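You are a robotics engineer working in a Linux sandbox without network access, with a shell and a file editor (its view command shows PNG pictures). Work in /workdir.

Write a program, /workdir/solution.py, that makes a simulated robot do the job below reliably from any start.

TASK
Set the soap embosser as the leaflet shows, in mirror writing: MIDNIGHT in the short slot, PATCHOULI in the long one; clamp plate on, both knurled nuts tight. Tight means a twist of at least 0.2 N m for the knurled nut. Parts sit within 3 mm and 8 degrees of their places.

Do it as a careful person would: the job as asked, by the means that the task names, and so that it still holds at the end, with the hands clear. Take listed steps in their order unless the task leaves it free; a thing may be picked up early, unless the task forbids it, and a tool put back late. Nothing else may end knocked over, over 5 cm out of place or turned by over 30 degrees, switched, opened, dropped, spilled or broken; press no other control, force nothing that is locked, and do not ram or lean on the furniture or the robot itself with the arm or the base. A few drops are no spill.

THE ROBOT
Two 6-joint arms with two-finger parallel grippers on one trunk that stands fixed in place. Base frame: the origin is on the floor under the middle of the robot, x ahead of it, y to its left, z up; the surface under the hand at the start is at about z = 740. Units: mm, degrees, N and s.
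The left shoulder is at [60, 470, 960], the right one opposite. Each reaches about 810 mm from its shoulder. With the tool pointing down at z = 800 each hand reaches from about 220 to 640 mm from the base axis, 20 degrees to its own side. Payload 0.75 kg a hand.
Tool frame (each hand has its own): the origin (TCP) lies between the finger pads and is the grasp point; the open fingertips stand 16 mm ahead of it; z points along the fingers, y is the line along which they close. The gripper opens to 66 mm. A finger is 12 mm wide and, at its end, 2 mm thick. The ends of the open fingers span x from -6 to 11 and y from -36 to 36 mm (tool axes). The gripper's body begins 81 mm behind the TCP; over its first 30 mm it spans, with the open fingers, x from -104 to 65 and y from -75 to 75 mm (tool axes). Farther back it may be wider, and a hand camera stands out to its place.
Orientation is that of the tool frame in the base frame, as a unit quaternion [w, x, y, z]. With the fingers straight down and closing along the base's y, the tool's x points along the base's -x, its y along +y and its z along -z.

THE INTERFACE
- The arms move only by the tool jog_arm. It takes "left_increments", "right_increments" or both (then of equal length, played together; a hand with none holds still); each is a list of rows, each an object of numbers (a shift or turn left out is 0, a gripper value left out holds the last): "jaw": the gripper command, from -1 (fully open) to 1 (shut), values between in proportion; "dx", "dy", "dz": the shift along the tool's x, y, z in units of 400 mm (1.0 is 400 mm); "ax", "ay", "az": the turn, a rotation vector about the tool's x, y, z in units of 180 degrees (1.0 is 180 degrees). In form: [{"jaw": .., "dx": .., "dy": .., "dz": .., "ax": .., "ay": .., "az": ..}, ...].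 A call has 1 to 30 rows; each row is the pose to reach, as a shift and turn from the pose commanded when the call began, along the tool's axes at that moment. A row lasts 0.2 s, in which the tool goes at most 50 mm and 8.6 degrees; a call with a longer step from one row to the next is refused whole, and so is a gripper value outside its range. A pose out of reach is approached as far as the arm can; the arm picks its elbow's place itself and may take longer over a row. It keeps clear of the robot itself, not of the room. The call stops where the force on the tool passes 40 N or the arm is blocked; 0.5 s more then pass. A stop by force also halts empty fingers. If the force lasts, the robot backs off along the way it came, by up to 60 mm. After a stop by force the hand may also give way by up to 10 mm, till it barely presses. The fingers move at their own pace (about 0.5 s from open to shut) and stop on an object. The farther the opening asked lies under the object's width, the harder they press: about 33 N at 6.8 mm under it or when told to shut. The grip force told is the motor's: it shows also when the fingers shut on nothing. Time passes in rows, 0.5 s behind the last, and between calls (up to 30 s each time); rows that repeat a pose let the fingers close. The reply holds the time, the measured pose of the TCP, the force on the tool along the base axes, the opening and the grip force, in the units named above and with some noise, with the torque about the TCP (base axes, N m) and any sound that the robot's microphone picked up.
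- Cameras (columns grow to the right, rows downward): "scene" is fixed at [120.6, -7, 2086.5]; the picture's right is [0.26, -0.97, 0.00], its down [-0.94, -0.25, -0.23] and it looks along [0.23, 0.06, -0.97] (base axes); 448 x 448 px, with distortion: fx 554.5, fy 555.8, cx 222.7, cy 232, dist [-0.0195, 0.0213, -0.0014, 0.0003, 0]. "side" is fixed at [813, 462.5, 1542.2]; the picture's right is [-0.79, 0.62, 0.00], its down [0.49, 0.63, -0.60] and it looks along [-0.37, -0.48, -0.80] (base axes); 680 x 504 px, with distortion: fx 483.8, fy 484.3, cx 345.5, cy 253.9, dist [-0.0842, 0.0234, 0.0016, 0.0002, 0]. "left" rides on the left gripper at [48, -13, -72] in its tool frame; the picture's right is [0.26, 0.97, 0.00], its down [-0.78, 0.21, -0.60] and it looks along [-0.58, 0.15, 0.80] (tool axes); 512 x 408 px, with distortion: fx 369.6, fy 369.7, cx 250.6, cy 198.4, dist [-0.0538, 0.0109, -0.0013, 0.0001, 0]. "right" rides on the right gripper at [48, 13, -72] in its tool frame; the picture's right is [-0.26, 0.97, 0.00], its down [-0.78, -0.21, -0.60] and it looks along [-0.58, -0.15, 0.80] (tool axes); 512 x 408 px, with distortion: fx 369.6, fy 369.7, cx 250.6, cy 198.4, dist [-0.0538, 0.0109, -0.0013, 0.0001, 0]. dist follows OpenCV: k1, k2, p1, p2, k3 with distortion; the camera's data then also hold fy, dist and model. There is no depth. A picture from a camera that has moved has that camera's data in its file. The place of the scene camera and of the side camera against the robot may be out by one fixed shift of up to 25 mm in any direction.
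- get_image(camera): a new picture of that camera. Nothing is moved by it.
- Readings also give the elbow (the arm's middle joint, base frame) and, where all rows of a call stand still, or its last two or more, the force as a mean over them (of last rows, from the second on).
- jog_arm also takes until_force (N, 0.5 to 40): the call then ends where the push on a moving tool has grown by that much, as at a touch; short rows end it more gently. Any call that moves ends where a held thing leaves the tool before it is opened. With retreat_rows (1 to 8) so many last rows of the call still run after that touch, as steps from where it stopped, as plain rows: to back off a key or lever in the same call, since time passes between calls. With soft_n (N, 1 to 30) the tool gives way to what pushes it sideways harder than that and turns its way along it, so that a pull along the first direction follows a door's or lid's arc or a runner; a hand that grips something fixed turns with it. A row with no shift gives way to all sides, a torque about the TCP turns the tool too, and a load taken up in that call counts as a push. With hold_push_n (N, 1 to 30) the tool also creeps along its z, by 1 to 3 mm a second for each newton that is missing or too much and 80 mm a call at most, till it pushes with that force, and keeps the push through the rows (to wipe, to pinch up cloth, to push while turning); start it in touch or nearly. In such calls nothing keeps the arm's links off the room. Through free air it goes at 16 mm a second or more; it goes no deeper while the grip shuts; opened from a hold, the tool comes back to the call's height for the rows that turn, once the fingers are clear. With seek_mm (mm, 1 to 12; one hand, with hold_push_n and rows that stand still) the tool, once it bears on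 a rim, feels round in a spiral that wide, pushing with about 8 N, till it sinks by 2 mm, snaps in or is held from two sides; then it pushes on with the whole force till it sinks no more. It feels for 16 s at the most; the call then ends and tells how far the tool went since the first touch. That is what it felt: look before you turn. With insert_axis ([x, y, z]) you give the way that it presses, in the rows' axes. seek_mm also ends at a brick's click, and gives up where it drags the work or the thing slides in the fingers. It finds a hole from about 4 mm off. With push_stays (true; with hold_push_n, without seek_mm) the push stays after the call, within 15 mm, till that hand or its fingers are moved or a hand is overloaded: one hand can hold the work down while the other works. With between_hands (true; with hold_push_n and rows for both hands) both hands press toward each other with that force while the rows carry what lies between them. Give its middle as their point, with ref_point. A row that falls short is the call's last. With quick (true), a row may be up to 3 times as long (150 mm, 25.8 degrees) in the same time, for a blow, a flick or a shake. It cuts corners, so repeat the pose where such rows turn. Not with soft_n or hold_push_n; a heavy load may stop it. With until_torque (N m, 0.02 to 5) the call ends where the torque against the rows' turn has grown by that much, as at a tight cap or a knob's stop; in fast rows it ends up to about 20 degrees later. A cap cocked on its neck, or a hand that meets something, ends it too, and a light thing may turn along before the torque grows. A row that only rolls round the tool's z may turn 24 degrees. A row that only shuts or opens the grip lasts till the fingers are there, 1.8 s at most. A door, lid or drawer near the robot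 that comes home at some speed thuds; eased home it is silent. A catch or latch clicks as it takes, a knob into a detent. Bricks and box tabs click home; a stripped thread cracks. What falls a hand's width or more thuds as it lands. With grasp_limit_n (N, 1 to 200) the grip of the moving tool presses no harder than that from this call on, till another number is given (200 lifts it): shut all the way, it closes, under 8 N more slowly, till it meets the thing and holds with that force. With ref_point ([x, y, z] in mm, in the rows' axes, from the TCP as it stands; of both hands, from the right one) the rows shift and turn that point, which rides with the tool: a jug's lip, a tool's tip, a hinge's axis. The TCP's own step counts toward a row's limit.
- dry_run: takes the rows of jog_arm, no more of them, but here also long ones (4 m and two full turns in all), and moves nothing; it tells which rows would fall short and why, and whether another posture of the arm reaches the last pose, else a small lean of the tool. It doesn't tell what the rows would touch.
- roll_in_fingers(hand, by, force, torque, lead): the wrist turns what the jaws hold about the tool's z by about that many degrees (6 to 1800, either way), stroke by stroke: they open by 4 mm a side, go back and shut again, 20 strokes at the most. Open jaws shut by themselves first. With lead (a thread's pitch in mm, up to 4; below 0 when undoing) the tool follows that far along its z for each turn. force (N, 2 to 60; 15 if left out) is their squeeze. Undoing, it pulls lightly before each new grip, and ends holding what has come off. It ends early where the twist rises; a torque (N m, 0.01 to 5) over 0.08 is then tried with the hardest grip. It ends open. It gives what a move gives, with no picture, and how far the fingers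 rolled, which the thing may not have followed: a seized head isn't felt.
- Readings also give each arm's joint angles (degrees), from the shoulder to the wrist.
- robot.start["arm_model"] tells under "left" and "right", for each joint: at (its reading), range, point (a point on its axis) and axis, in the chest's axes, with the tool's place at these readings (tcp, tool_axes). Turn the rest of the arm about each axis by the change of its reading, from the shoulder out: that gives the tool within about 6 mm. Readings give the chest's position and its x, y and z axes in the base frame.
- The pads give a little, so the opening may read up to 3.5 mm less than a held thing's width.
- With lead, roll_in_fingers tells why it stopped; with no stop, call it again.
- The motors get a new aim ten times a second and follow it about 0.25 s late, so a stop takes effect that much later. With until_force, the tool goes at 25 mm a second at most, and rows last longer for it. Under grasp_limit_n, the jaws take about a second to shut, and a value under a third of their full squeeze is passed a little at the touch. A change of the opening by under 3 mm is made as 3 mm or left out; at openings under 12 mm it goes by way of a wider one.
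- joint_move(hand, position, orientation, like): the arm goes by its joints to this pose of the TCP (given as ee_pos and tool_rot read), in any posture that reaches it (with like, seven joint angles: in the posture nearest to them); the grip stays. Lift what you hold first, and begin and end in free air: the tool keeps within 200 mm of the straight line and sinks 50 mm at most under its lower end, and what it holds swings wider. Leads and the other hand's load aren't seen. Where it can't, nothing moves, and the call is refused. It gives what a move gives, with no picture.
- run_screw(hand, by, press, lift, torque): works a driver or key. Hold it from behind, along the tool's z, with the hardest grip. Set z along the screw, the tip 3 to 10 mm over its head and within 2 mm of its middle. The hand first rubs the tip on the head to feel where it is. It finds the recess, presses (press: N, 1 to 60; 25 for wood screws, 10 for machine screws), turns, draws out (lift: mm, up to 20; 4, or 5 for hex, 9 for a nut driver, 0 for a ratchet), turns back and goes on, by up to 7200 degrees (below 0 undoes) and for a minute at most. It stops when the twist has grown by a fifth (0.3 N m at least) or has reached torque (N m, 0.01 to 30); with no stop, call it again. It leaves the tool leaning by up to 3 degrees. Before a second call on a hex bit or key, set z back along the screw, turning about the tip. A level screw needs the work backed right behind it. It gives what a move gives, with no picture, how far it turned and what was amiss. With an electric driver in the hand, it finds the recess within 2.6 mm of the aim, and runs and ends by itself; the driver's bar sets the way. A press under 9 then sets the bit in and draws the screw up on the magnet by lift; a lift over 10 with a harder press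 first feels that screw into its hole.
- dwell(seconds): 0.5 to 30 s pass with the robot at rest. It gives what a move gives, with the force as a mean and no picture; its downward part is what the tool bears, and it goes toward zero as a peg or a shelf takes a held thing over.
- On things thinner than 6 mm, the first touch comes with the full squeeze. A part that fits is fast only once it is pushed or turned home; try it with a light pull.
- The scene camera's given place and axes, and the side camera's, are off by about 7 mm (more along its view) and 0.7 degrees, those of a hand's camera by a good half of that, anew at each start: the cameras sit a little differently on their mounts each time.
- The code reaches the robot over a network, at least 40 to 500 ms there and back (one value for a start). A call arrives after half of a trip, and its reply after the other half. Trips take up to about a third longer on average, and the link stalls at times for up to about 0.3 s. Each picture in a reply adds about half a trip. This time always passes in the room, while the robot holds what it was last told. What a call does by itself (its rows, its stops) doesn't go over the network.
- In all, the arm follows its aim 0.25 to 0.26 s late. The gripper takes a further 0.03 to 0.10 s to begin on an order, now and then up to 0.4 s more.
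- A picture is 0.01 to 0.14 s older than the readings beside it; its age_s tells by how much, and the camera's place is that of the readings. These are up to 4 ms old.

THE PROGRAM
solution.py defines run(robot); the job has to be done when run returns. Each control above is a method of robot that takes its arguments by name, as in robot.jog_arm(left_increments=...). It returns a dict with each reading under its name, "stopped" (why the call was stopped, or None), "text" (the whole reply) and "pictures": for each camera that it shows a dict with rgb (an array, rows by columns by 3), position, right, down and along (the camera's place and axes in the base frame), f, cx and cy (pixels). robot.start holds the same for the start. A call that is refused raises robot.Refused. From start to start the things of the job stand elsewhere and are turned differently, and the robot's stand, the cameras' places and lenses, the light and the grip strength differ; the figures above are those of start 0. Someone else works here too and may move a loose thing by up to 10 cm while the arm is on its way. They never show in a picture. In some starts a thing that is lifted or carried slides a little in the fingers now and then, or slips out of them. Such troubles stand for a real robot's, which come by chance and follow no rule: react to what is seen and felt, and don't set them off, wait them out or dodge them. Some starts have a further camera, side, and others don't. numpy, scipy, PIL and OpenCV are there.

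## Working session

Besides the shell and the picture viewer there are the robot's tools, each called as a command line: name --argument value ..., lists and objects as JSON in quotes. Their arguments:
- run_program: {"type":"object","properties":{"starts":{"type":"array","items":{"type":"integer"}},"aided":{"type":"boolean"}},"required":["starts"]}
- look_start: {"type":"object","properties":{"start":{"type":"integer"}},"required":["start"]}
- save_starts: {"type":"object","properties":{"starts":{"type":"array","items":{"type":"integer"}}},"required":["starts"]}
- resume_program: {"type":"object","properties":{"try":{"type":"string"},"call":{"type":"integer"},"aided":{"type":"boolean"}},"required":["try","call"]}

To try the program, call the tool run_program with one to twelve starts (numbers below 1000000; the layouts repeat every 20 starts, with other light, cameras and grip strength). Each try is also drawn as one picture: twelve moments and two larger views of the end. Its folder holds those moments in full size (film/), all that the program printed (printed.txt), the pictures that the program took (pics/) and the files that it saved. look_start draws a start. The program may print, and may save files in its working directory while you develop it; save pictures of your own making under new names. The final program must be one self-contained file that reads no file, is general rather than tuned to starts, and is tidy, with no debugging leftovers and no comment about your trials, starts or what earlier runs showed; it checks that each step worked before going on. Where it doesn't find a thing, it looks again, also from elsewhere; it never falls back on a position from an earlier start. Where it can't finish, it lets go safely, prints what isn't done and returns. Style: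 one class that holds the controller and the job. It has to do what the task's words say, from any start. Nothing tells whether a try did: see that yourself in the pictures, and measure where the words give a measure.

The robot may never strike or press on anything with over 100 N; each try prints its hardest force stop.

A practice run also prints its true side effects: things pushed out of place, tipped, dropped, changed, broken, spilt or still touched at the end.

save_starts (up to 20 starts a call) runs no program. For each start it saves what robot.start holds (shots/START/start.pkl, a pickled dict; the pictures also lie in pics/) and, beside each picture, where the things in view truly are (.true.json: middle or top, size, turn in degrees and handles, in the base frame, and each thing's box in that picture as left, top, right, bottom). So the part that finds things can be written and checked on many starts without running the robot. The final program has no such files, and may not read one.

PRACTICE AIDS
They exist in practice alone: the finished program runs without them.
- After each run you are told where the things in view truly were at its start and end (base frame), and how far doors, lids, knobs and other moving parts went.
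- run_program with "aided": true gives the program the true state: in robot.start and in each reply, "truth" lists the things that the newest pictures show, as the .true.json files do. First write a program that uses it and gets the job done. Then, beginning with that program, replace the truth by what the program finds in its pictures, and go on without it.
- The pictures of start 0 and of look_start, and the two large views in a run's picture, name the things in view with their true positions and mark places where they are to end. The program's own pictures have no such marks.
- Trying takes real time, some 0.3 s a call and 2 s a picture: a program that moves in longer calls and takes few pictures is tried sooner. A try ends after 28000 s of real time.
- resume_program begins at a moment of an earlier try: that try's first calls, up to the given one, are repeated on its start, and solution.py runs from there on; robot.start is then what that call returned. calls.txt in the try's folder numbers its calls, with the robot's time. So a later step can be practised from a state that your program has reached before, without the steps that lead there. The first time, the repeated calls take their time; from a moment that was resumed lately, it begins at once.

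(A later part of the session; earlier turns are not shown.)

```bash
cd /workdir; wc -l dev/*.py solution.py; cat solution.py; sed -n 1,420p dev/emb.py
```

```text
    24 dev/cal.py
    12 dev/common.py
    82 dev/devtools.py
    57 dev/dv.py
    11 dev/ed.py
  1338 dev/emb.py
    47 dev/geo.py
    23 dev/jl.py
    16 dev/mont.py
     9 dev/prep.py
    46 dev/rb.py
    10 dev/t1.py
    11 dev/t10.py
    11 dev/t2.py
    52 dev/t3.py
    14 dev/t4.py
    58 dev/t5.py
    45 dev/t6.py
    35 dev/t7.py
    37 dev/t8.py
    35 dev/t9.py
    34 dev/vis.py
    13 solution.py
  2020 total
import sys; sys.path.insert(0,'/workdir/dev')
import emb, devtools, pickle, traceback
from emb import *
def run(robot):
    r=devtools.Recorder(robot); j=Embosser(r); devtools.attach(j,r)
    try:
        j.start()
        for row,word in WORDS.items():
          for L in word:
            j.check(L); j.set_letter(row,L)
        j.check('end')
    except Exception: traceback.print_exc(file=sys.stdout,limit=-2)
    r.save()
"""Sets the soap embosser: two words in mirror writing, the clamp plate and two knurled nuts."""
from types import SimpleNamespace as Record

import cv2
import numpy as np
from scipy import ndimage
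from scipy.optimize import least_squares, linear_sum_assignment
from scipy.spatial import ConvexHull
from scipy.spatial.transform import Rotation

TABLE_Z, BOARD_Z = 740.0, 748.0
SIDES = {"left": 1, "right": -1}
FULL_OPENING = 66.1
WORDS = {1: "MIDNIGHT", -1: "PATCHOULI"}


# Poses are 4 x 4 matrices; lengths are in mm and angles in degrees.

def shift(x=0.0, y=0.0, z=0.0):
    return np.array([[1, 0, 0, x], [0, 1, 0, y], [0, 0, 1, z], [0, 0, 0, 1.0]])


def turn_y(degrees):
    c, s = np.cos(np.radians(degrees)), np.sin(np.radians(degrees))
    return np.array([[c, 0, s, 0], [0, 1, 0, 0], [-s, 0, c, 0], [0, 0, 0, 1.0]])


def turn_z(degrees):
    c, s = np.cos(np.radians(degrees)), np.sin(np.radians(degrees))
    return np.array([[c, -s, 0, 0], [s, c, 0, 0], [0, 0, 1, 0], [0, 0, 0, 1.0]])


def twist(vector):
    """The pose made of a shift and a rotation vector."""
    pose = shift(*vector[:3])
    pose[:3, :3] = cv2.Rodrigues(np.radians(np.asarray(vector[3:], float)))[0]
    return pose


def untwist(pose):
    return np.r_[pose[:3, 3], Rotation.from_matrix(pose[:3, :3]).as_rotvec(degrees=True)]


def invert(pose):
    result = np.eye(4)
    result[:3, :3] = pose[:3, :3].T
    result[:3, 3] = -pose[:3, 3] @ pose[:3, :3]
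    return result


def place(pose, points):
    return np.asarray(points) @ pose[:3, :3].T + pose[:3, 3]


def heading(vector):
    return np.degrees(np.arctan2(vector[1], vector[0]))


def pointing(yaw, tilt):
    """A tool that points down, leaning about its closing line; a tilt above 0 lowers the camera."""
    return turn_z(yaw) @ turn_y(180 - tilt)


def grid(xs, ys, zs=(0,)):
    return np.stack(np.meshgrid(xs, ys, zs, indexing="ij"), -1).reshape(-1, 3).astype(float)


def unit(vector):
    return np.asarray(vector) / np.linalg.norm(vector)


def angle(a, b):
    return np.degrees(np.arccos(np.clip(unit(a) @ unit(b), -1, 1)))


def apart(a, b):
    return np.linalg.norm(a[:3, 3] - b[:3, 3])


def without(things, *some):
    return [thing for thing in things if not any(thing is one for one in some)]


# The arm, seen from its shoulder: waist, shoulder, elbow, forearm roll, wrist pitch, tool roll.

ELBOW, FOREARM, HAND_LENGTH = (60.0, 0.0, 300.0), 300.0, 199.8
JOINT_LOW = np.array([-170, -100, 24, -170, 8, -170])
JOINT_HIGH = np.array([170, 66, 172, 170, 122, 170])


def forward(side, q):
    return (turn_z(-side * q[0]) @ turn_y(q[1]) @ shift(*ELBOW) @ turn_y(q[2]) @ shift(z=FOREARM)
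            @ turn_z(-side * q[3]) @ turn_y(q[4]) @ turn_z(-side * q[5]) @ shift(z=HAND_LENGTH))


def inverse(side, pose):
    """Joint angles for a tool pose; the elbow is stretched where the pose is out of reach."""
    wrist = pose[:3, 3] - HAND_LENGTH * pose[:3, 2]
    upper, crank = np.hypot(ELBOW[0], ELBOW[2]), np.arctan2(ELBOW[0], ELBOW[2])
    bend = np.arccos(np.clip((wrist @ wrist - upper ** 2 - FOREARM ** 2) / (2 * upper * FOREARM), -1, 1))
    lean = np.arctan2(np.hypot(*wrist[:2]), wrist[2])
    lean -= np.arctan2(FOREARM * np.sin(bend), upper + FOREARM * np.cos(bend))
    rest = (turn_z(heading(wrist)) @ turn_y(np.degrees(lean + bend))).T @ pose
    return np.array([-side * heading(wrist), np.degrees(lean - crank), np.degrees(bend + crank),
                     -side * heading(rest[:, 2]), np.degrees(np.arccos(np.clip(rest[2, 2], -1, 1))),
                     -side * heading([-rest[2, 0], rest[2, 1]])])


def jacobian(side, q):
    """How the tool moves, in its own axes, for a degree of each joint."""
    back = invert(forward(side, q))
    return np.array([untwist(back @ forward(side, q + step)) for step in 0.01 * np.eye(6)]).T / 0.01


def leeway(q):
    """How many degrees the joints are from their nearest limit."""
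    return min((q - JOINT_LOW).min(), (JOINT_HIGH - q).min())


# Shapes: the edges that a camera can find and the convex solids that hide things or are in the way.

def rectangle(half_x, half_y, z, x=0.0):
    return np.array([[x - half_x, -half_y, z], [x + half_x, -half_y, z],
                     [x + half_x, half_y, z], [x - half_x, half_y, z]], float)


def circle(radius, z, y=0.0, corners=12):
    angles = np.arange(corners) * 2 * np.pi / corners
    return np.c_[radius * np.cos(angles), y + radius * np.sin(angles), np.full(corners, z)]


def outline(*rings):
    return [edge for ring in rings for edge in zip(ring, np.roll(ring, -1, 0))]


def make_shape(edges, bodies, spacing, **more):
    points, tangents = [], []
    for a, b in edges:
        length = np.linalg.norm(b - a)
        count = max(1, round(length / spacing))
        points += [a + (b - a) * (i + 0.75) / (count + 0.5) for i in range(count)]
        tangents += [(b - a) / length] * count
    bodies = [np.vstack(rings) for rings in bodies]
    solids = [np.unique(ConvexHull(body).equations.round(6), axis=0) for body in bodies]
    corners = np.vstack(bodies)
    return Record(points=np.array(points), tangents=np.array(tangents), solids=solids, bodies=bodies,
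                  corners=corners, radius=np.linalg.norm(corners, axis=1).max(), **more)


SLOT_X, STUD_Y, FRAME_HEIGHT, SLOT_DEPTH, STUD_HEIGHT = 16.0, 101.0, 14.0, 6.0, 13.5
SLOT_HALF = {1: 57.3, -1: 64.3}
BLOCK_WIDTH, FOOT_WIDTH, FOOT_HEIGHT, BLOCK_HEIGHT = 14.0, 19.0, 5.8, 27.0
PLATE_WIDTH, PLATE_THICKNESS = 60.0, 4.0
NUT_RADIUS, NUT_HEAD, NUT_HEIGHT = 12.5, 8.8, 11.9


def board_shape():
    top, bottom = rectangle(120, 280, 0), rectangle(120, 280, TABLE_Z - BOARD_Z)
    return make_shape(outline(top, bottom), [(top, bottom)], 12, face=top, holes=[])


def frame_shape():
    top, bottom = rectangle(32, 118, 0), rectangle(32, 118, -FRAME_HEIGHT)
    slots = [rectangle(10.8, half, 0, row * SLOT_X) for row, half in SLOT_HALF.items()]
    studs = [(circle(3, 0, y, 6), circle(3, STUD_HEIGHT, y, 6)) for y in (-STUD_Y, STUD_Y)]
    return make_shape(outline(top, *slots), [(top, bottom)] + studs, 5, face=top, holes=[])


def plate_shape():
    top, bottom = rectangle(PLATE_WIDTH / 2, 116, 0), rectangle(PLATE_WIDTH / 2, 116, -PLATE_THICKNESS)
    windows = [rectangle(7.65, half - 0.25, 0, row * SLOT_X) for row, half in SLOT_HALF.items()]
    bores = [circle(3.7, 0, y, 8) for y in (-STUD_Y, STUD_Y)]
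    return make_shape(outline(top, *windows, *bores), [(top, bottom)], 5, face=top, holes=windows,
                      width=PLATE_WIDTH, hold=(0, 0, -4.5))


def block_shape():
    """A letter block about its middle: x runs along the word, y up the letter, z towards the letter."""
    body, foot, top = BLOCK_WIDTH / 2, FOOT_WIDTH / 2, BLOCK_HEIGHT / 2
    sole, instep = rectangle(body, foot, -top), rectangle(body, foot, FOOT_HEIGHT - top)
    ankle, shoulder = rectangle(body, body, FOOT_HEIGHT - top), rectangle(body, body, top - 2.2)
    crown = rectangle(body - 0.8, body - 0.8, top)
    edges = outline(sole, shoulder, crown) + outline(instep, ankle)[::2] + [*zip(sole, instep), *zip(ankle, shoulder)]
    attitudes = [turn_z(yaw) for yaw in range(0, 180, 10)]
    attitudes += [turn_z(yaw) @ turn_y(tilt) @ turn_z(roll) for yaw in range(0, 360, 10)
                  for tilt, roll in ((90, 0), (97, 90))]
    return make_shape(edges, [(sole, instep), (ankle, shoulder, crown)], 3.5, attitudes=attitudes,
                      core=grid((-2, 2), (-2, 2), (-8, 0, 8)), width=BLOCK_WIDTH, hold=(0, 0, 1.5))


def nut_shape():
    """A knurled nut about the middle of its head, the collar below."""
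    top, bottom = circle(NUT_RADIUS, NUT_HEAD / 2, corners=28), circle(NUT_RADIUS, -NUT_HEAD / 2, corners=28)
    neck, sole = [circle(7.9, z, corners=14) for z in (-NUT_HEAD / 2, NUT_HEAD / 2 - NUT_HEIGHT)]
    attitudes = [np.eye(4), turn_y(180)] + [turn_z(yaw) @ turn_y(tilt) for yaw in range(0, 360, 20)
                                            for tilt in (15, 30, 45, 60, 90, 150)]
    return make_shape(outline(top, bottom, sole, circle(3.3, NUT_HEAD / 2, corners=10)),
                      [(top, bottom), (neck, sole)], 3.5, attitudes=attitudes, core=circle(7, 0),
                      width=2 * NUT_RADIUS, hold=(0, 0, 0))


def battens_shape():
    return make_shape([], [[rectangle(39, 6, z) + [0, y, 0] for z in (-PLATE_THICKNESS, -16)] for y in (-84, 84)], 5)


BOARD, FRAME, PLATE, BLOCK, NUT = board_shape(), frame_shape(), plate_shape(), block_shape(), nut_shape()
BATTENS = battens_shape()


def distance(points, thing):
    """About how far each point is from a thing; below 0 inside it."""
    local = place(invert(thing.pose), points)
    return np.min([(local @ planes[:, :3].T + planes[:, 3]).max(-1) for planes in thing.shape.solids], 0)


def resting(shape, attitude, x, y, floor):
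    return shift(x, y, floor - place(attitude, shape.corners)[:, 2].min()) @ attitude


# The hand in tool axes. A finger's sections give z, its span in x and its span outward from the opening.

FINGER = np.array([(16, -1, 8.5, 0, 2), (0, -7, 13.5, 0.5, 7), (-20, -15, 19, 1.5, 15.5),
                   (-40, -24, 29, 3, 24), (-55, -29, 32, 4, 25)])
HAND_BOXES = [((-22, -58, -74), (22, 58, -58)), ((-30, -76, -97), (30, 76, -74)), ((40, -27, -93), (67, 27, -70)),
              ((-102, -23, -125), (-85, 23, -105)), ((-112, -23, -150), (-38, 23, -122)),
              ((-45, -40, -220), (35, 40, -120))]
TIP = np.array([3.75, 0, 16])
PLATFORM_X, PLATFORM_Z = 210.0, 838.0


def finger_sections(heights, across):
    sections = [[np.interp(-z, -FINGER[:, 0], column) for column in FINGER.T] for z in heights]
    return np.array([grid(np.linspace(low, high, across), (inner, outer), [z])
                     for z, low, high, inner, outer in sections])


def box_surface(low, high):
    points = grid(*[np.linspace(a, b, 2 + int((b - a) / 18)) for a, b in zip(low, high)])
    return points[((points == low) | (points == high)).any(1)]


FINGER_POINTS = finger_sections([16, 13, 10, 6, 2, -2, -7, -13, -20, -28, -37, -46, -55], 4).reshape(-1, 3)
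PALM_POINTS = np.vstack([box_surface(*box) for box in HAND_BOXES])


def hand_points(opening):
    finger = FINGER_POINTS + [0, opening / 2, 0]
    return np.vstack([finger, finger * [1, -1, 1], PALM_POINTS])


def grip_on(shape, pose, closing, tilt):
    """Where a thing lies in the tool when it is taken with the fingers closing along one of its own directions."""
    across = pose[:3, :3] @ closing
    down = unit(across[2] * across - [0, 0, 1])
    tool = shift(*place(pose, shape.hold) + 2 * down)
    tool[:3, :3] = np.c_[np.cross(across, down), across, down]
    tool = tool @ turn_y(-tilt) @ shift(*-TIP)
    if shape is not PLATE:
        lowest = place(tool, hand_points(shape.width + 8)[:2 * len(FINGER_POINTS)])[:, 2].min()
        tool = shift(*-down * max(0, place(pose, shape.corners)[:, 2].min() + 2.5 - lowest)) @ tool
    return invert(tool) @ pose


def backed_off(tool, way):
    """A tool pose drawn back, half upward and half along the fingers."""
    return shift(*way * unit([0, 0, 1] - tool[:3, 2])) @ tool


# Pictures.

def make_view(picture, white=None):
    """A picture with its camera and with how red and how yellow each pixel is, the colour cast taken out."""
    image = picture["rgb"].astype(np.float32)
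    hues = -np.diff(np.log(cv2.GaussianBlur(image, (0, 0), 1.0) + 8))
    if white is None:
        white, bright = np.zeros(2, np.float32), hues[image.max(2) > 60]
        for width in (0.15, 0.12, 0.1, 0.08, 0.06, 0.05):
            white = np.median(bright[(abs(bright - white) < width).all(1)], 0)
    camera = shift(*picture["position"])
    axes = np.array([picture["right"], picture["down"], picture["along"]], float).T
    camera[:3, :3] = Rotation.from_matrix(axes).as_matrix()
    return Record(image=image, camera=camera, free=np.ones(image.shape[:2], np.float32), field=None,
                  red=hues[..., 0] - white[0], yellow=hues[..., 1] - white[1], white=white,
                  focal=np.array([picture["f"], picture.get("fy", picture["f"])]),
                  centre=np.array([picture["cx"], picture["cy"]]) - 0.5,
                  distortion=picture.get("dist", np.zeros(5)))


def project(view, points):
    """Pixels of points; those behind or far beside the camera land outside the picture."""
    local = (points - view.camera[:3, 3]) @ view.camera[:3, :3]
    depth = np.maximum(local[..., 2], 1e-3)
    x, y = np.clip(local[..., 0] / depth, -2, 2), np.clip(local[..., 1] / depth, -2, 2)
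    k1, k2, p1, p2, _ = view.distortion
    r2 = x * x + y * y
    scale = 1 + r2 * (k1 + r2 * k2)
    bent = np.stack([x * scale + 2 * p1 * x * y + p2 * (r2 + 2 * x * x),
                     y * scale + 2 * p2 * x * y + p1 * (r2 + 2 * y * y)], -1)
    return bent * view.focal + view.centre


def sample(image, pixels):
    """Image values at pixels of any shape, 0 outside the picture."""
    grid = pixels.reshape(len(pixels), -1, 2).astype(np.float32)
    return cv2.remap(image, grid, None, cv2.INTER_LINEAR).reshape(pixels.shape[:-1] + image.shape[2:])


def hidden(points, eye, thing_pose, shape):
    """Which points the shape's solids hide from the eye."""
    back = invert(thing_pose)
    points = place(back, points)
    rays = place(back, eye) - points
    rays /= np.linalg.norm(rays, axis=-1, keepdims=True)
    result = np.zeros(points.shape[:-1], bool)
    for planes in shape.solids:
        rate = rays @ planes[:, :3].T
        reach = -(points @ planes[:, :3].T + planes[:, 3] + 0.05) / np.where(rate == 0, 1e-9, rate)
        leave = np.where(rate >= 0, reach, np.inf).min(-1)
        result |= leave - np.where(rate < 0, reach, 0).max(-1).clip(0) > 0.25
    return result


def edge_pixels(view, points, tangents):
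    """Pixels of edge points, the edges' normals there, and how a shift of a point moves its edge."""
    pixels = project(view, points)
    slopes = np.stack([project(view, points + step) - pixels for step in 0.1 * np.eye(3)], -1) / 0.1
    along = np.einsum("nij,nj->ni", slopes, tangents)
    normals = along[:, ::-1] * [1, -1] / (np.linalg.norm(along, axis=1, keepdims=True) + 1e-9)
    return pixels, normals, np.einsum("ni,nij->nj", normals, slopes)


def find_edges(view, pixels, normals, radius):
    """How far along its normal each edge lies in the picture, and whether one was found."""
    steps = np.arange(-radius - 1.5, radius + 1.51, 0.5)
    across = np.array([-1.2, 0, 1.2])[:, None] * (normals[:, ::-1] * [1, -1])[:, None, None]
    lines = pixels[:, None, None] + steps[:, None, None] * normals[:, None, None] + across
    profile = sample(view.image, lines).mean(2)
    slope = np.linalg.norm(profile[:, 4:] - profile[:, :-4], axis=-1)
    contrast = slope / (np.linalg.norm(profile[:, 4:] + profile[:, :-4], axis=-1) / 2 + 25)
    peaks = (slope[:, 1:-1] >= slope[:, :-2]) & (slope[:, 1:-1] > slope[:, 2:])
    score = peaks * contrast[:, 1:-1].clip(0, 0.4) * np.exp(-(steps[3:-3] / radius) ** 2)
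    rows, best = np.arange(len(pixels)), score.argmax(1) + 1
    before, peak, after = slope[rows, best - 1], slope[rows, best], slope[rows, best + 1]
    offsets = steps[best + 2] + 0.25 * (before - after) / np.minimum(before - 2 * peak + after, -1e-6)
    return offsets.clip(-radius, radius), (score.max(1) > 0) & (contrast[rows, best] > 0.04)


def visible(view, points, things):
    seen = sample(view.free, project(view, points)) > 0.99
    for thing in things:
        if seen.any():
            seen[seen] = ~hidden(points[seen], view.camera[:3, 3], thing.pose, thing.shape)
    return seen


def match_edges(view, shape, pose, radius, seen):
    """Pairs the shape's visible edge points with edges of the picture."""
    points = shape.points[seen]
    pixels, normals, slopes = edge_pixels(view, place(pose, points), shape.tangents[seen] @ pose[:3, :3].T)
    offsets, found = find_edges(view, pixels, normals, radius)
    slopes = slopes @ pose[:3, :3]
    effect = np.c_[slopes, np.radians(np.cross(points, slopes))]
    return Record(points=points[found], pixels=(pixels + normals * offsets[:, None])[found],
                  normals=normals[found], offsets=offsets[found], effect=effect[found])


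def fit(shape, guess, views, doubt, radii, others=(), axes=np.eye(4)):
    """Refines a pose on the shape's edges. Doubt is the guess's spread along and about the given axes."""
    root = np.kron(np.eye(2), axes[:3, :3].T @ guess[:3, :3]) / np.reshape(doubt, (6, 1))
    prior = root.T @ root
    result = Record(shape=shape, pose=guess, score=0.0, count=0, spread=np.asarray(doubt, float))
    for radius in radii:
        points = place(result.pose, shape.points)
        masks = [visible(view, points, [result, *others]) for view in views]
        result.count = sum(mask.sum() for mask in masks)
        if result.count < 8:
            result.score = 0.0
            break
        matches = [match_edges(view, shape, result.pose, radius, mask)
                   for view, mask in zip(views, masks) if mask.any()]
        effect = np.vstack([match.effect for match in matches])
        offsets = np.concatenate([match.offsets for match in matches])
        moved, step = untwist(invert(guess) @ result.pose), np.zeros(6)
        for scale in np.maximum(radius / np.arange(2, 7), 0.5):
            weights = (0.5 / scale / (1 + ((offsets - effect @ step) / scale) ** 2)) ** 2
            information = effect.T @ (effect * weights[:, None]) + prior
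            step = np.linalg.solve(information, effect.T @ (weights * offsets) - prior @ moved)
        result.pose = result.pose @ twist(step)
        result.score = np.exp(-(offsets - effect @ step) ** 2).sum() / result.count
        result.spread = np.sqrt(np.diag(np.linalg.inv(information)))
    return result


def edge_field(view):
    """How strong an edge each pixel lies on, as a vector of twice the edge's angle."""
    if view.field is None:
        smooth = cv2.GaussianBlur(view.image, (0, 0), 0.8)
        dx, dy = cv2.Sobel(smooth, -1, 1, 0, scale=0.25), cv2.Sobel(smooth, -1, 0, 1, scale=0.25)
        field = np.dstack([(dx * dx - dy * dy).sum(2), (2 * dx * dy).sum(2)])
        power = np.linalg.norm(field, axis=2) + 1e-6
        contrast = np.sqrt(power) / (np.linalg.norm(smooth, axis=2) + 25)
        strength = contrast ** 2 / (contrast ** 2 + 0.12 ** 2)
        view.field = cv2.GaussianBlur(field * (view.free * strength / power)[..., None], (0, 0), 0.8)
    return view.field


def search_edges(shape, poses, offsets, views, others, keep):
    """Tries each pose at each offset and gives the few whose edges agree best with the pictures."""
    results = []
    for pose in poses:
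        points, tangents = place(pose, shape.points), shape.tangents @ pose[:3, :3].T
        total, count = np.zeros(len(offsets)), 10
        for view in views:
            seen = visible(view, points, [Record(pose=pose, shape=shape), *others])
            if seen.any():
                pixels, normals, _ = edge_pixels(view, points[seen], tangents[seen])
                moves = project(view, pose[:3, 3] + offsets) - project(view, pose[:3, 3])
                nx, ny = normals.T
                field = sample(edge_field(view), pixels + moves[:, None]).reshape(len(offsets), -1)
                total += field @ np.c_[nx * nx - ny * ny, 2 * nx * ny].ravel()
```

```bash
cd /workdir; sed -n 420,860p dev/emb.py
```

```text
                total += field @ np.c_[nx * nx - ny * ny, 2 * nx * ny].ravel()
                count += len(pixels)
        for other in others:
            total[distance(place(pose, shape.core) + offsets[:, None], other).min(1) < 3] = -count
        results.append((total.max() / count, shift(*offsets[total.argmax()]) @ pose))
    chosen = []
    for _, pose in sorted(results, key=lambda result: -result[0]):
        gaps = [untwist(invert(other) @ pose) for other in chosen]
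        if all(np.linalg.norm(gap[:3]) > 3 or np.linalg.norm(gap[3:]) > 18 for gap in gaps):
            chosen.append(pose)
        if len(chosen) == keep:
            break
    return chosen


def colour_of(view, shape):
    """From -1 to 1, how much each pixel looks like the face of the board, the plate or the frame."""
    wood, teal = np.clip((view.red - 0.08) / 0.05, -1, 1), np.clip((-view.red - 0.13) / 0.06, -1, 1)
    return view.free * (wood if shape is BOARD else teal if shape is PLATE else -np.maximum(wood, teal))


def search_face(view, shape, guess, span, turns):
    """The pose near a guess where the shape's face and its rim best match the picture's colours."""
    cell, rim = 2.0, 12
    half = np.ceil((shape.face[2, :2] + rim) / cell).astype(int)
    x, y = np.meshgrid(*[np.arange(-n, n + 1) * cell for n in half], indexing="ij")
    face, *holes = [(x > r[0, 0]) & (x < r[2, 0]) & (abs(y) < r[2, 1]) for r in [shape.face, *shape.holes]]
    template = np.where(face & ~np.any(holes, 0), 1, -1).astype(np.float32)
    extra = int(span / cell)
    x, y = np.meshgrid(*[np.arange(-n, n + 1) * cell for n in half + extra], indexing="ij")
    colour, best = colour_of(view, shape), (-np.inf, guess)
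    for yaw in turns:
        pose = guess @ turn_z(yaw)
        flat = sample(colour, project(view, place(pose, np.dstack([x, y, 0 * x]))))
        _, score, _, (j, i) = cv2.minMaxLoc(cv2.matchTemplate(flat, template, cv2.TM_CCORR))
        if score > best[0]:
            best = (score, pose @ shift((i - extra) * cell, (j - extra) * cell))
    return best[1], best[0] / template.size


def arc(first, last, half_width=3.8, half_height=4.7, x=0.0, y=0.0):
    angles = np.radians(np.linspace(first, last, 17))
    return list(zip(x + half_width * np.cos(angles), y + half_height * np.sin(angles)))


STROKES = {
    "A": [[(-4, -4.7), (0, 4.7), (4, -4.7)], [(-2.6, -1.7), (2.6, -1.7)]],
    "C": [arc(45, 315)],
    "D": [[(-3.1, 4.7), (-3.1, -4.7), *arc(-90, 90, 4.5, x=-1), (-3.1, 4.7)]],
    "E": [[(3.3, 4.7), (-3.3, 4.7), (-3.3, -4.7), (3.3, -4.7)], [(-3.3, 0), (2.2, 0)]],
    "G": [[*arc(50, 354), (0.5, -0.5)]],
    "H": [[(-3.5, 4.7), (-3.5, -4.7)], [(3.5, 4.7), (3.5, -4.7)], [(-3.5, 0), (3.5, 0)]],
    "I": [[(0, 4.7), (0, -4.7)], [(-2, 4.7), (2, 4.7)], [(-2, -4.7), (2, -4.7)]],
    "L": [[(-3.1, 4.7), (-3.1, -4.7), (3.3, -4.7)]],
    "M": [[(-3.9, -4.7), (-3.9, 4.7), (0, -1.9), (3.9, 4.7), (3.9, -4.7)]],
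    "N": [[(-3.5, -4.7), (-3.5, 4.7), (3.5, -4.7), (3.5, 4.7)]],
    "O": [arc(0, 360)],
    "P": [[(-3.1, -4.7), (-3.1, 4.7), *arc(90, -90, 4, 2.75, -0.7, 1.95), (-3.1, -0.8)]],
    "T": [[(-3.9, 4.7), (3.9, 4.7)], [(0, 4.7), (0, -4.7)]],
    "U": [[(-3.5, 4.7), *arc(180, 360, 3.5, 3.4, y=-1.3), (3.5, 4.7)]],
}
LETTERS, RELIEF = "".join(STROKES), 1.5


def letter_template(letter, slant):
    """A mirrored letter in relief as it covers its block's top, seen at a slant; 4 pixels to the mm."""
    canvas = np.zeros((201, 201), np.uint8)
    for height in np.linspace(0, RELIEF, 4):
        lines = [np.round(16 * (np.array(line) * [-1, 1] - slant * height) + 100).astype(np.int32)
                 for line in STROKES[letter]]
        cv2.polylines(canvas, lines, False, 255, 28)
    return cv2.GaussianBlur(canvas.T.astype(np.float32), (0, 0), 7)[::4, ::4]


def read_letter(pose, views):
    """How well each letter matches a block's top, as the block stands and half turned; None if unseen."""
    steps = np.arange(-7, 7.1, 0.25)
    points = place(pose, grid(steps, steps, [BLOCK_HEIGHT / 2])).reshape(len(steps), -1, 3)
    scores, weights = [], []
    for view in views:
        ray = place(invert(pose), view.camera[:3, 3]) - [0, 0, BLOCK_HEIGHT / 2]
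        facing, pixels = ray[2] / np.linalg.norm(ray), project(view, points)
        if facing > 0.45 and sample(view.free, pixels[8:-8, 8:-8]).min() > 0.5:
            dark = -sample(view.image, pixels).mean(2)
            scores.append([[cv2.matchTemplate(np.ascontiguousarray(dark[::way, ::way]),
                                              letter_template(letter, way * ray[:2] / ray[2]),
                                              cv2.TM_CCOEFF_NORMED).max() for way in (1, -1)] for letter in LETTERS])
            weights.append(facing ** 3 / np.linalg.norm(ray))
    return np.average(scores, 0, weights) if scores else None


def tint(thing, views):
    """The share of a block's or nut's picture that has its colour, ivory or brass, or that glares."""
    heights = (-9, -4, 1, 6) if thing.shape is BLOCK else (-2, 2)
    inside, right, count = place(thing.pose, grid((-5, 0, 5), (-5, 0, 5), heights)), 0, 5
    for view in views:
        pixels = project(view, inside)
        red, yellow, free = [sample(layer, pixels) for layer in (view.red, view.yellow, view.free)]
        ivory = (red > -0.04) & (red < 0.125) & (yellow > 0.06) & (yellow < 0.4)
        glare = sample(view.image, pixels).min(-1) > 215
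        right += (free * (glare | (ivory if thing.shape is BLOCK else yellow > 0.35))).sum()
        count += free.sum()
    return right / count


def judge(thing, views):
    """Reads a found thing's letter and rates, from 0 to 1, how sure it is to be what it seems."""
    thing.letters = read_letter(thing.pose, views) if thing.shape is BLOCK else None
    likeness = tint(thing, views) / 0.6
    if thing.shape is BLOCK and upright(thing):
        likeness = 0.7 * min(1, likeness) if thing.letters is None else (thing.letters.max() - 0.25) / 0.6
    thing.merit = thing.score * min(1, likeness) * min(1, thing.count / 60)
    return thing


def upright(thing):
    return thing.pose[2, 2] > 0.94


def blank_out(view, points, margin):
    """Marks what the hull of some points covers in a view as not to be looked at."""
    covered = np.zeros(view.free.shape, np.uint8)
    for group in points:
        cv2.fillConvexPoly(covered, cv2.convexHull(project(view, group).round().astype(np.int32)), 1)
    view.free = view.free * (cv2.dilate(covered, np.ones((2 * margin + 1,) * 2, np.uint8)) == 0)
    view.field = None


class Trouble(Exception):
    """A step did not work out."""


class Embosser:
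    """The robot's controller and the job."""

    # Joint offsets, the shoulder's shift and lean, the camera's shift and turn on its mount.
    CALIBRATION_DOUBT = np.array([1.5, 1, 1, 3, 3, 3, 6, 6, 5, 0.5, 0.5, 2.5, 2.5, 6, 0.4, 0.4, 0.4])
    # A joint sticks within a band about its aim. The band's middle, then its half width: each as a
    # constant and as so much for 100 mm of the hand's lever on that joint.
    BAND = np.array([[0, 0, 0, 0, 0.1, 0], [0, 0.26, 0.14, 0.5, 0.4, 0],
                     [0.22, 0.1, 0.15, 0.2, 0.15, 0.28], [0, 0.135, 0.1, 0, 0, 0]])
    TILTS = (0, -12, 12, -20, 20, -28, 28, 34, -40, -45, 45, 50)
    MAP_CELL, MAP_MARGIN = 6.0, 720.0
    # How unwilling each joint is to make a fine correction.
    RELUCTANCE = np.array([6, 6, 3, 1.5, 1.5, 0.3])

    def __init__(self, robot):
        self.robot = robot
        self.readings = dict(robot.start)
        self.arms = {name: self.make_arm(name) for name in SIDES}
        self.board = self.frame = self.plate = self.battens = self.clutter = self.busy = None
        self.loose, self.rows = [], {row: [] for row in WORDS}

    def make_arm(self, name):
        start = self.robot.start
        shoulder = shift(*np.round(start["chest position"]) + start["arm_model"][name]["point"][1])
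        view = make_view(start["pictures"][name])
        return Record(name=name, side=SIDES[name], shoulder=shoulder, white=view.white,
                      mount=invert(self.reported(name)) @ view.camera, calibration=np.zeros(17),
                      command=None, in_step=False, opening=FULL_OPENING, held=None, grip=None,
                      band=np.zeros(12), band_doubt=np.diag(np.repeat([0.2, 0.07], 6) ** 2))

    # Where the hands truly are.

    def reported(self, name):
        w, x, y, z = self.readings[name + "_tool_rot"]
        pose = shift(*self.readings[name + "_ee_pos"])
        pose[:3, :3] = Rotation.from_quat([x, y, z, w]).as_matrix()
        return pose

    def opening(self, arm):
        return self.readings[arm.name + "_opening"]

    def joints(self, arm):
        """The joint readings, their rounding mended with the help of the tool's pose."""
        q = np.delete(self.readings[arm.name + "_joint angles"], 2)
        slopes = 0.3 * jacobian(arm.side, q)
        miss = 0.3 * untwist(invert(arm.shoulder @ forward(arm.side, q)) @ self.reported(arm.name))
        return q + np.linalg.solve(slopes.T @ slopes + np.eye(6), slopes.T @ miss)

    def base(self, arm):
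        return arm.shoulder @ twist(np.r_[arm.calibration[6:11], 0])

    def tool(self, arm, q=None):
        q = self.joints(arm) if q is None else q
        return self.base(arm) @ forward(arm.side, q + arm.calibration[:6])

    def mount(self, arm):
        return arm.mount @ twist(arm.calibration[11:])

    def solve(self, arm, pose):
        return inverse(arm.side, invert(self.base(arm)) @ pose) - arm.calibration[:6]

    # Moving.

    def call(self, control, **arguments):
        reply = getattr(self.robot, control)(**arguments)
        self.readings.update(reply)
        return reply

    def resync(self, arm):
        """Makes the commanded pose known again by commanding the present one outright."""
        q = self.joints(arm)
        arm.command = q - self.lag(arm, q, 0)
        pose = arm.shoulder @ forward(arm.side, arm.command)
        x, y, z, w = Rotation.from_matrix(pose[:3, :3]).as_quat().tolist()
        self.call("joint_move", hand=arm.name, position=pose[:3, 3].tolist(), orientation=[w, x, y, z],
                  like=self.readings[arm.name + "_joint angles"])
        arm.in_step = True

    def play(self, arm, commands, opening=None, **options):
        """Sends joint commands as rows; tells whether they ran to their end."""
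        arm.opening = arm.opening if opening is None else float(np.clip(opening, 0, FULL_OPENING))
        for first in range(0, len(commands), 30):
            back, rows = invert(forward(arm.side, arm.command)), []
            for q in commands[first:first + 30]:
                step = untwist(back @ forward(arm.side, q)) / [400, 400, 400, 180, 180, 180]
                rows.append(dict(zip(("dx", "dy", "dz", "ax", "ay", "az"), step.tolist()),
                                 jaw=1 - 2 * arm.opening / FULL_OPENING))
            reply = self.call("jog_arm", **{arm.name + "_increments": rows}, **options)
            arm.command = q
            if reply["stopped"] or "short" in reply["text"]:
                arm.command, arm.in_step = self.joints(arm), False
                return False
        return True

    def lag(self, arm, q, ways):
        """How far each joint stays off its aim while it moves in this way: up (1), down (-1) or not at all (0)."""
        slopes = jacobian(arm.side, q)
        levers = -(np.degrees(slopes[:3].T) + np.cross(slopes[3:].T, [0, 0, -110])) @ forward(arm.side, q)[2, :3] / 100
        middle = self.BAND[0] + self.BAND[1] * levers + arm.band[:6]
        return middle - ways * (self.BAND[2] + self.BAND[3] * abs(levers) + arm.band[6:])

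    def learn_lag(self, arm, ways):
        """Corrects the joints' bands by where a slow, free move has ended: one step of a Kalman filter."""
        q, moved = self.joints(arm), ways != 0
        scatter = np.linalg.solve(jacobian(arm.side, q), np.diag(np.repeat([0.35, 0.2], 3)))[moved]
        slopes = np.c_[np.eye(6), -np.diag(ways)][moved]
        spread = slopes @ arm.band_doubt @ slopes.T + scatter @ scatter.T + 0.05 ** 2 * np.eye(moved.sum())
        gain = arm.band_doubt @ slopes.T @ np.linalg.inv(spread)
        arm.band = (arm.band + gain @ (q - arm.command - self.lag(arm, q, ways))[moved]).clip(-0.6, 0.6)
        arm.band_doubt -= gain @ slopes @ arm.band_doubt

    def drive(self, arm, waypoints, pace=44.0, free=True, **options):
        """Moves through joint waypoints, so many mm a row, aiming each joint ahead by its lag."""
        commands, q, ways = [arm.command], self.joints(arm), np.zeros(6)
        change = min(0.15, 0.03 + 0.01 * abs(waypoints[-1] - q).max())
        arm.band_doubt += np.diag(np.repeat([change, change / 5], 6) ** 2)
        for goal in waypoints:
            moving = abs(goal - q) > 0.03
            ways, goal = np.where(moving, np.sign(goal - q), ways), np.where(moving, goal, q)
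            rows = self.rows_between(arm, q, goal, pace, min(8.0, pace / 2.5))
            lags = np.linspace(self.lag(arm, q, ways), self.lag(arm, goal, ways), len(rows) + 1)[1:]
            for row, lag in zip(rows, lags):
                commands += self.rows_between(arm, commands[-1], row - lag, 49, 8.5)
            q = goal
        done = self.play(arm, commands[1:] + commands[-1:], **options)
        if done and free and pace < 20 and moving.any():
            self.learn_lag(arm, ways * moving)
        return done

    def slide(self, arm, *poses, pace=8.0, **options):
        """Moves the tool slowly along straight lines through some poses."""
        waypoints, last = [], self.tool(arm)
        for pose in poses:
            way = untwist(invert(last) @ pose)
            count = 1 + int(np.linalg.norm(way) / 14)
            waypoints += [self.solve(arm, last @ twist(way * (i + 1) / count)) for i in range(count)]
            last = pose
        return self.drive(arm, np.clip(waypoints, JOINT_LOW - 4, JOINT_HIGH + 4), pace, **options)

    def settle(self, arm, pose, tolerance, point=np.eye(4), tries=5):
        """Brings the tool to a pose in small steps, by the wrist where it can, which moves most finely.

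        The tolerance counts along and about the axes of a point that rides with the tool."""
        for tried in range(tries + 1):
            q = self.joints(arm)
            here = self.tool(arm, q) @ point
            miss = untwist(invert(here) @ pose @ point) / tolerance
            if abs(miss).max() < 1 or tried == tries:
                return abs(miss).max() < 1
            slopes = np.array([untwist(invert(here) @ self.tool(arm, q + step) @ point)
                               for step in 0.01 * np.eye(6)]).T / 0.01 / np.reshape(tolerance, (6, 1))
            step = np.linalg.solve(slopes.T @ slopes + np.diag(self.RELUCTANCE), slopes.T @ miss)
            self.drive(arm, [q + step], 8)

    @staticmethod
    def rows_between(arm, start, goal, pace, turn):
        count = 1
        while True:
            rows = np.linspace(start, goal, count + 1)
            poses = [forward(arm.side, q) for q in rows]
            steps = np.array([untwist(invert(a) @ b) for a, b in zip(poses, poses[1:])])
            load = max(np.linalg.norm(steps[:, :3], axis=1).max() / pace,
                       np.linalg.norm(steps[:, 3:], axis=1).max() / turn)
            if load <= 1:
                return list(rows[1:])
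            count = int(count * load) + 1

    def obstacles(self):
        things = [self.board, self.frame, self.plate, self.battens, *self.loose, *self.rows[1], *self.rows[-1]]
        return [thing for thing in things if thing]

    def crowding(self, points, things, room=3.0):
        """How badly some points crowd the table, the robot's platform, the clutter and the given things."""
        gaps = [points[:, 2].min() - TABLE_Z, np.maximum(points[:, 0] - PLATFORM_X, points[:, 2] - PLATFORM_Z).min()]
        low = points[points[:, 2] < 800 + room]
        for thing in things:
            near = low[np.linalg.norm(low - thing.pose[:3, 3], axis=1) < thing.shape.radius + room]
            if len(near):
                gaps.append(distance(near, thing).min())
        cost = (np.clip(room - np.array(gaps), 0, None) ** 2).sum()
        if self.clutter is not None:
            heights = sample(self.clutter, (points[:, 1::-1] + self.MAP_MARGIN) / self.MAP_CELL)
            cost += np.clip(TABLE_Z + heights - points[:, 2], 0, 30)[heights > 1].sum() / 150
        return cost

    def route(self, arm, goal, height):
        """Joint waypoints to a goal that keep the tool above a height on the way, as far as it can reach."""
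        ends = [self.raised(arm, q, height) for q in (self.joints(arm), goal)]
        floors = np.linspace(*[self.tool(arm, q)[2, 3] for q in ends], 9)
        return [self.raised(arm, q, floor - 10) for q, floor in zip(np.linspace(*ends, 9), floors)] + [goal]

    def raised(self, arm, q, height):
        pose = self.tool(arm, q)
        if pose[2, 3] < height:
            q = np.clip(self.solve(arm, shift(z=height - pose[2, 3]) @ pose), JOINT_LOW, JOINT_HIGH)
        return q

    def travel(self, arm, pose, **options):
        """Goes to a pose over the lowest way that is clear."""
        if not arm.in_step:
            self.resync(arm)
        points, things, routes = hand_points(self.opening(arm)), without(self.obstacles(), arm.held), []
        if arm.held:
            points = np.vstack([points, place(arm.grip, arm.held.shape.points)])
        for height in (835, 875, 920, 970):
            route = self.route(arm, self.solve(arm, pose), height)
            between = [q for a, b in zip(route[:-2], route[1:-1]) for q in np.linspace(a, b, 3)[1:]]
            cost = sum(self.crowding(place(self.tool(arm, q), points), things, 12) for q in between)
            routes.append((cost + height / 100, route))
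            if cost < 0.5:
                break
        if not self.drive(arm, min(routes, key=lambda entry: entry[0])[1], **options):
            raise Trouble("the arm was stopped on its way")

    def park(self, arm):
        self.travel(arm, arm.shoulder @ shift(240, 20 * arm.side, 30) @ pointing(0, 0))

    # Looking.

    def look(self, arm):
        view = make_view(self.call("get_image", camera=arm.name)["pictures"][arm.name], arm.white)
        view.arm, view.matches = arm, []
        view.joints = inverse(arm.side, invert(arm.shoulder) @ view.camera @ invert(arm.mount))
        view.camera = self.mount(arm)
        sections = finger_sections(FINGER[:, 0], 2) + [0, self.opening(arm) / 2 + 0.6 * bool(arm.held), 0]
        blank_out(view, [np.linspace(a, b, 3).reshape(-1, 3) * [1, sign, 1]
                         for a, b in zip(sections, sections[1:]) for sign in (-1, 1)], 2)
        view.free[:4] = view.free[-4:] = view.free[:, :4] = view.free[:, -4:] = 0
        view.camera = self.tool(arm, view.joints) @ self.mount(arm)
        return view

    def high_viewpoint(self, arm, target, swing, tilt):
        """A pose well above everything that sees the target, as near to the wished angles as reach allows."""
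        outward, options = heading(target - arm.shoulder[:3, 3]), []
        for yaw in range(-120, 121, 15):
            for lean in range(-35, 26, 5):
                pose = pointing(outward + yaw, lean)
                camera = pose @ self.mount(arm)
                span = max(250, (target[2] + camera[2, 3] - 910) / camera[2, 2])
                pose[:3, 3] = target - camera[:3, 3] - span * camera[:3, 2]
                if leeway(self.solve(arm, pose)) > 0 and 230 < pose[0, 3] < self.board.pose[0, 3] + 110:
                    options.append((abs(yaw - swing * arm.side) + 3 * abs(lean - tilt), pose))
        return min(options, key=lambda option: option[0])[1] if options else None

    def find_layout(self):
        """Rough poses of board, frame and plate from the camera overhead."""
        view = make_view(self.call("get_image", camera="scene")["pictures"]["scene"])
        board, score = search_face(view, BOARD, shift(450, 0, BOARD_Z), 320, range(-90, 90, 2))
        things = [Record(shape=BOARD, pose=board)]
        for shape, height in ((FRAME, FRAME_HEIGHT), (PLATE, 16)):
            pose, score = search_face(view, shape, board @ shift(z=height), 110, range(-30, 31, 2))
            things.append(Record(shape=shape, pose=pose))
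        self.board, self.frame, self.plate = things

    def register(self, view):
        """Finds frame and plate in a view whose camera is not well known yet."""
        for thing in (self.frame, self.plate):
            found = fit(thing.shape, thing.pose, [view], [3, 3, 3, 1, 1, 1], (5, 3, 2, 2))
            if found.score < 0.7:
                rough, _ = search_face(view, thing.shape, thing.pose, 50, range(-10, 11, 2))
                found = fit(thing.shape, rough, [view], [6, 6, 10, 3, 3, 2], (10, 8, 6, 4, 3, 2, 2))
            if found.score > 0.6 and found.count > 70:
                seen = visible(view, place(found.pose, thing.shape.points), [found])
                view.matches.append((thing, match_edges(view, thing.shape, found.pose, 2, seen)))

    def adjust(self, views):
        """Fits both arms' calibration and the poses of board, frame and plate to the matched edges."""
        arms, things = list(self.arms.values()), [self.board, self.frame, self.plate]
        guesses = [thing.pose for thing in things]
        doubt = np.r_[np.tile(self.CALIBRATION_DOUBT, 2), 30, 30, 3, np.tile([4, 4, 2], 3)]

        def errors(x):
            for arm, values in zip(arms, x[:34].reshape(2, -1)):
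                arm.calibration = values
            together, *own = [shift(dx, dy) @ turn_z(yaw) for dx, dy, yaw in x[34:].reshape(4, 3)]
            for thing, guess, move in zip(things, guesses, own):
                thing.pose = guesses[0] @ together @ invert(guesses[0]) @ guess @ move
            parts = [x / doubt]
            for view in views:
                view.camera = self.tool(view.arm, view.joints) @ self.mount(view.arm)
                for thing, match in view.matches:
                    miss = ((project(view, place(thing.pose, match.points)) - match.pixels) * match.normals).sum(1)
                    parts.append(0.5 * miss / (1 + miss * miss) ** 0.25)
            return np.concatenate(parts)

        start = np.r_[arms[0].calibration, arms[1].calibration, np.zeros(12)]
        errors(least_squares(errors, start, x_scale=doubt, ftol=1e-3, max_nfev=15).x)

    def calibrate(self):
        """Looks the board over with both hands and learns from that how the arms truly stand."""
        views = []
        middle = (self.frame.pose[:3, 3] + self.plate.pose[:3, 3]) / 2
        for arm in self.arms.values():
            self.use(arm)
            for swing, tilt in ((0, -15), (60, -20), (105, -5), (30, 10), (-45, -25), (-75, 0)):
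                pose = self.high_viewpoint(arm, middle, swing, tilt)
                self.travel(arm, pose)
                views.append(self.look(arm))
                self.register(views[-1])
                self.adjust(views)
            views += self.scan(arm, views)
            self.park(arm)
        things = [self.board, self.frame, self.plate]
        self.board.pose = fit(BOARD, self.board.pose, views, [8, 8, 0.01, 0.01, 0.01, 2], (20, 14, 10, 6),
                              things[1:]).pose
        for radius in (5, 3, 2):
            for view in views:
                masks = [visible(view, place(thing.pose, thing.shape.points), things) for thing in things]
                view.matches = [(thing, match_edges(view, thing.shape, thing.pose, radius, seen))
```

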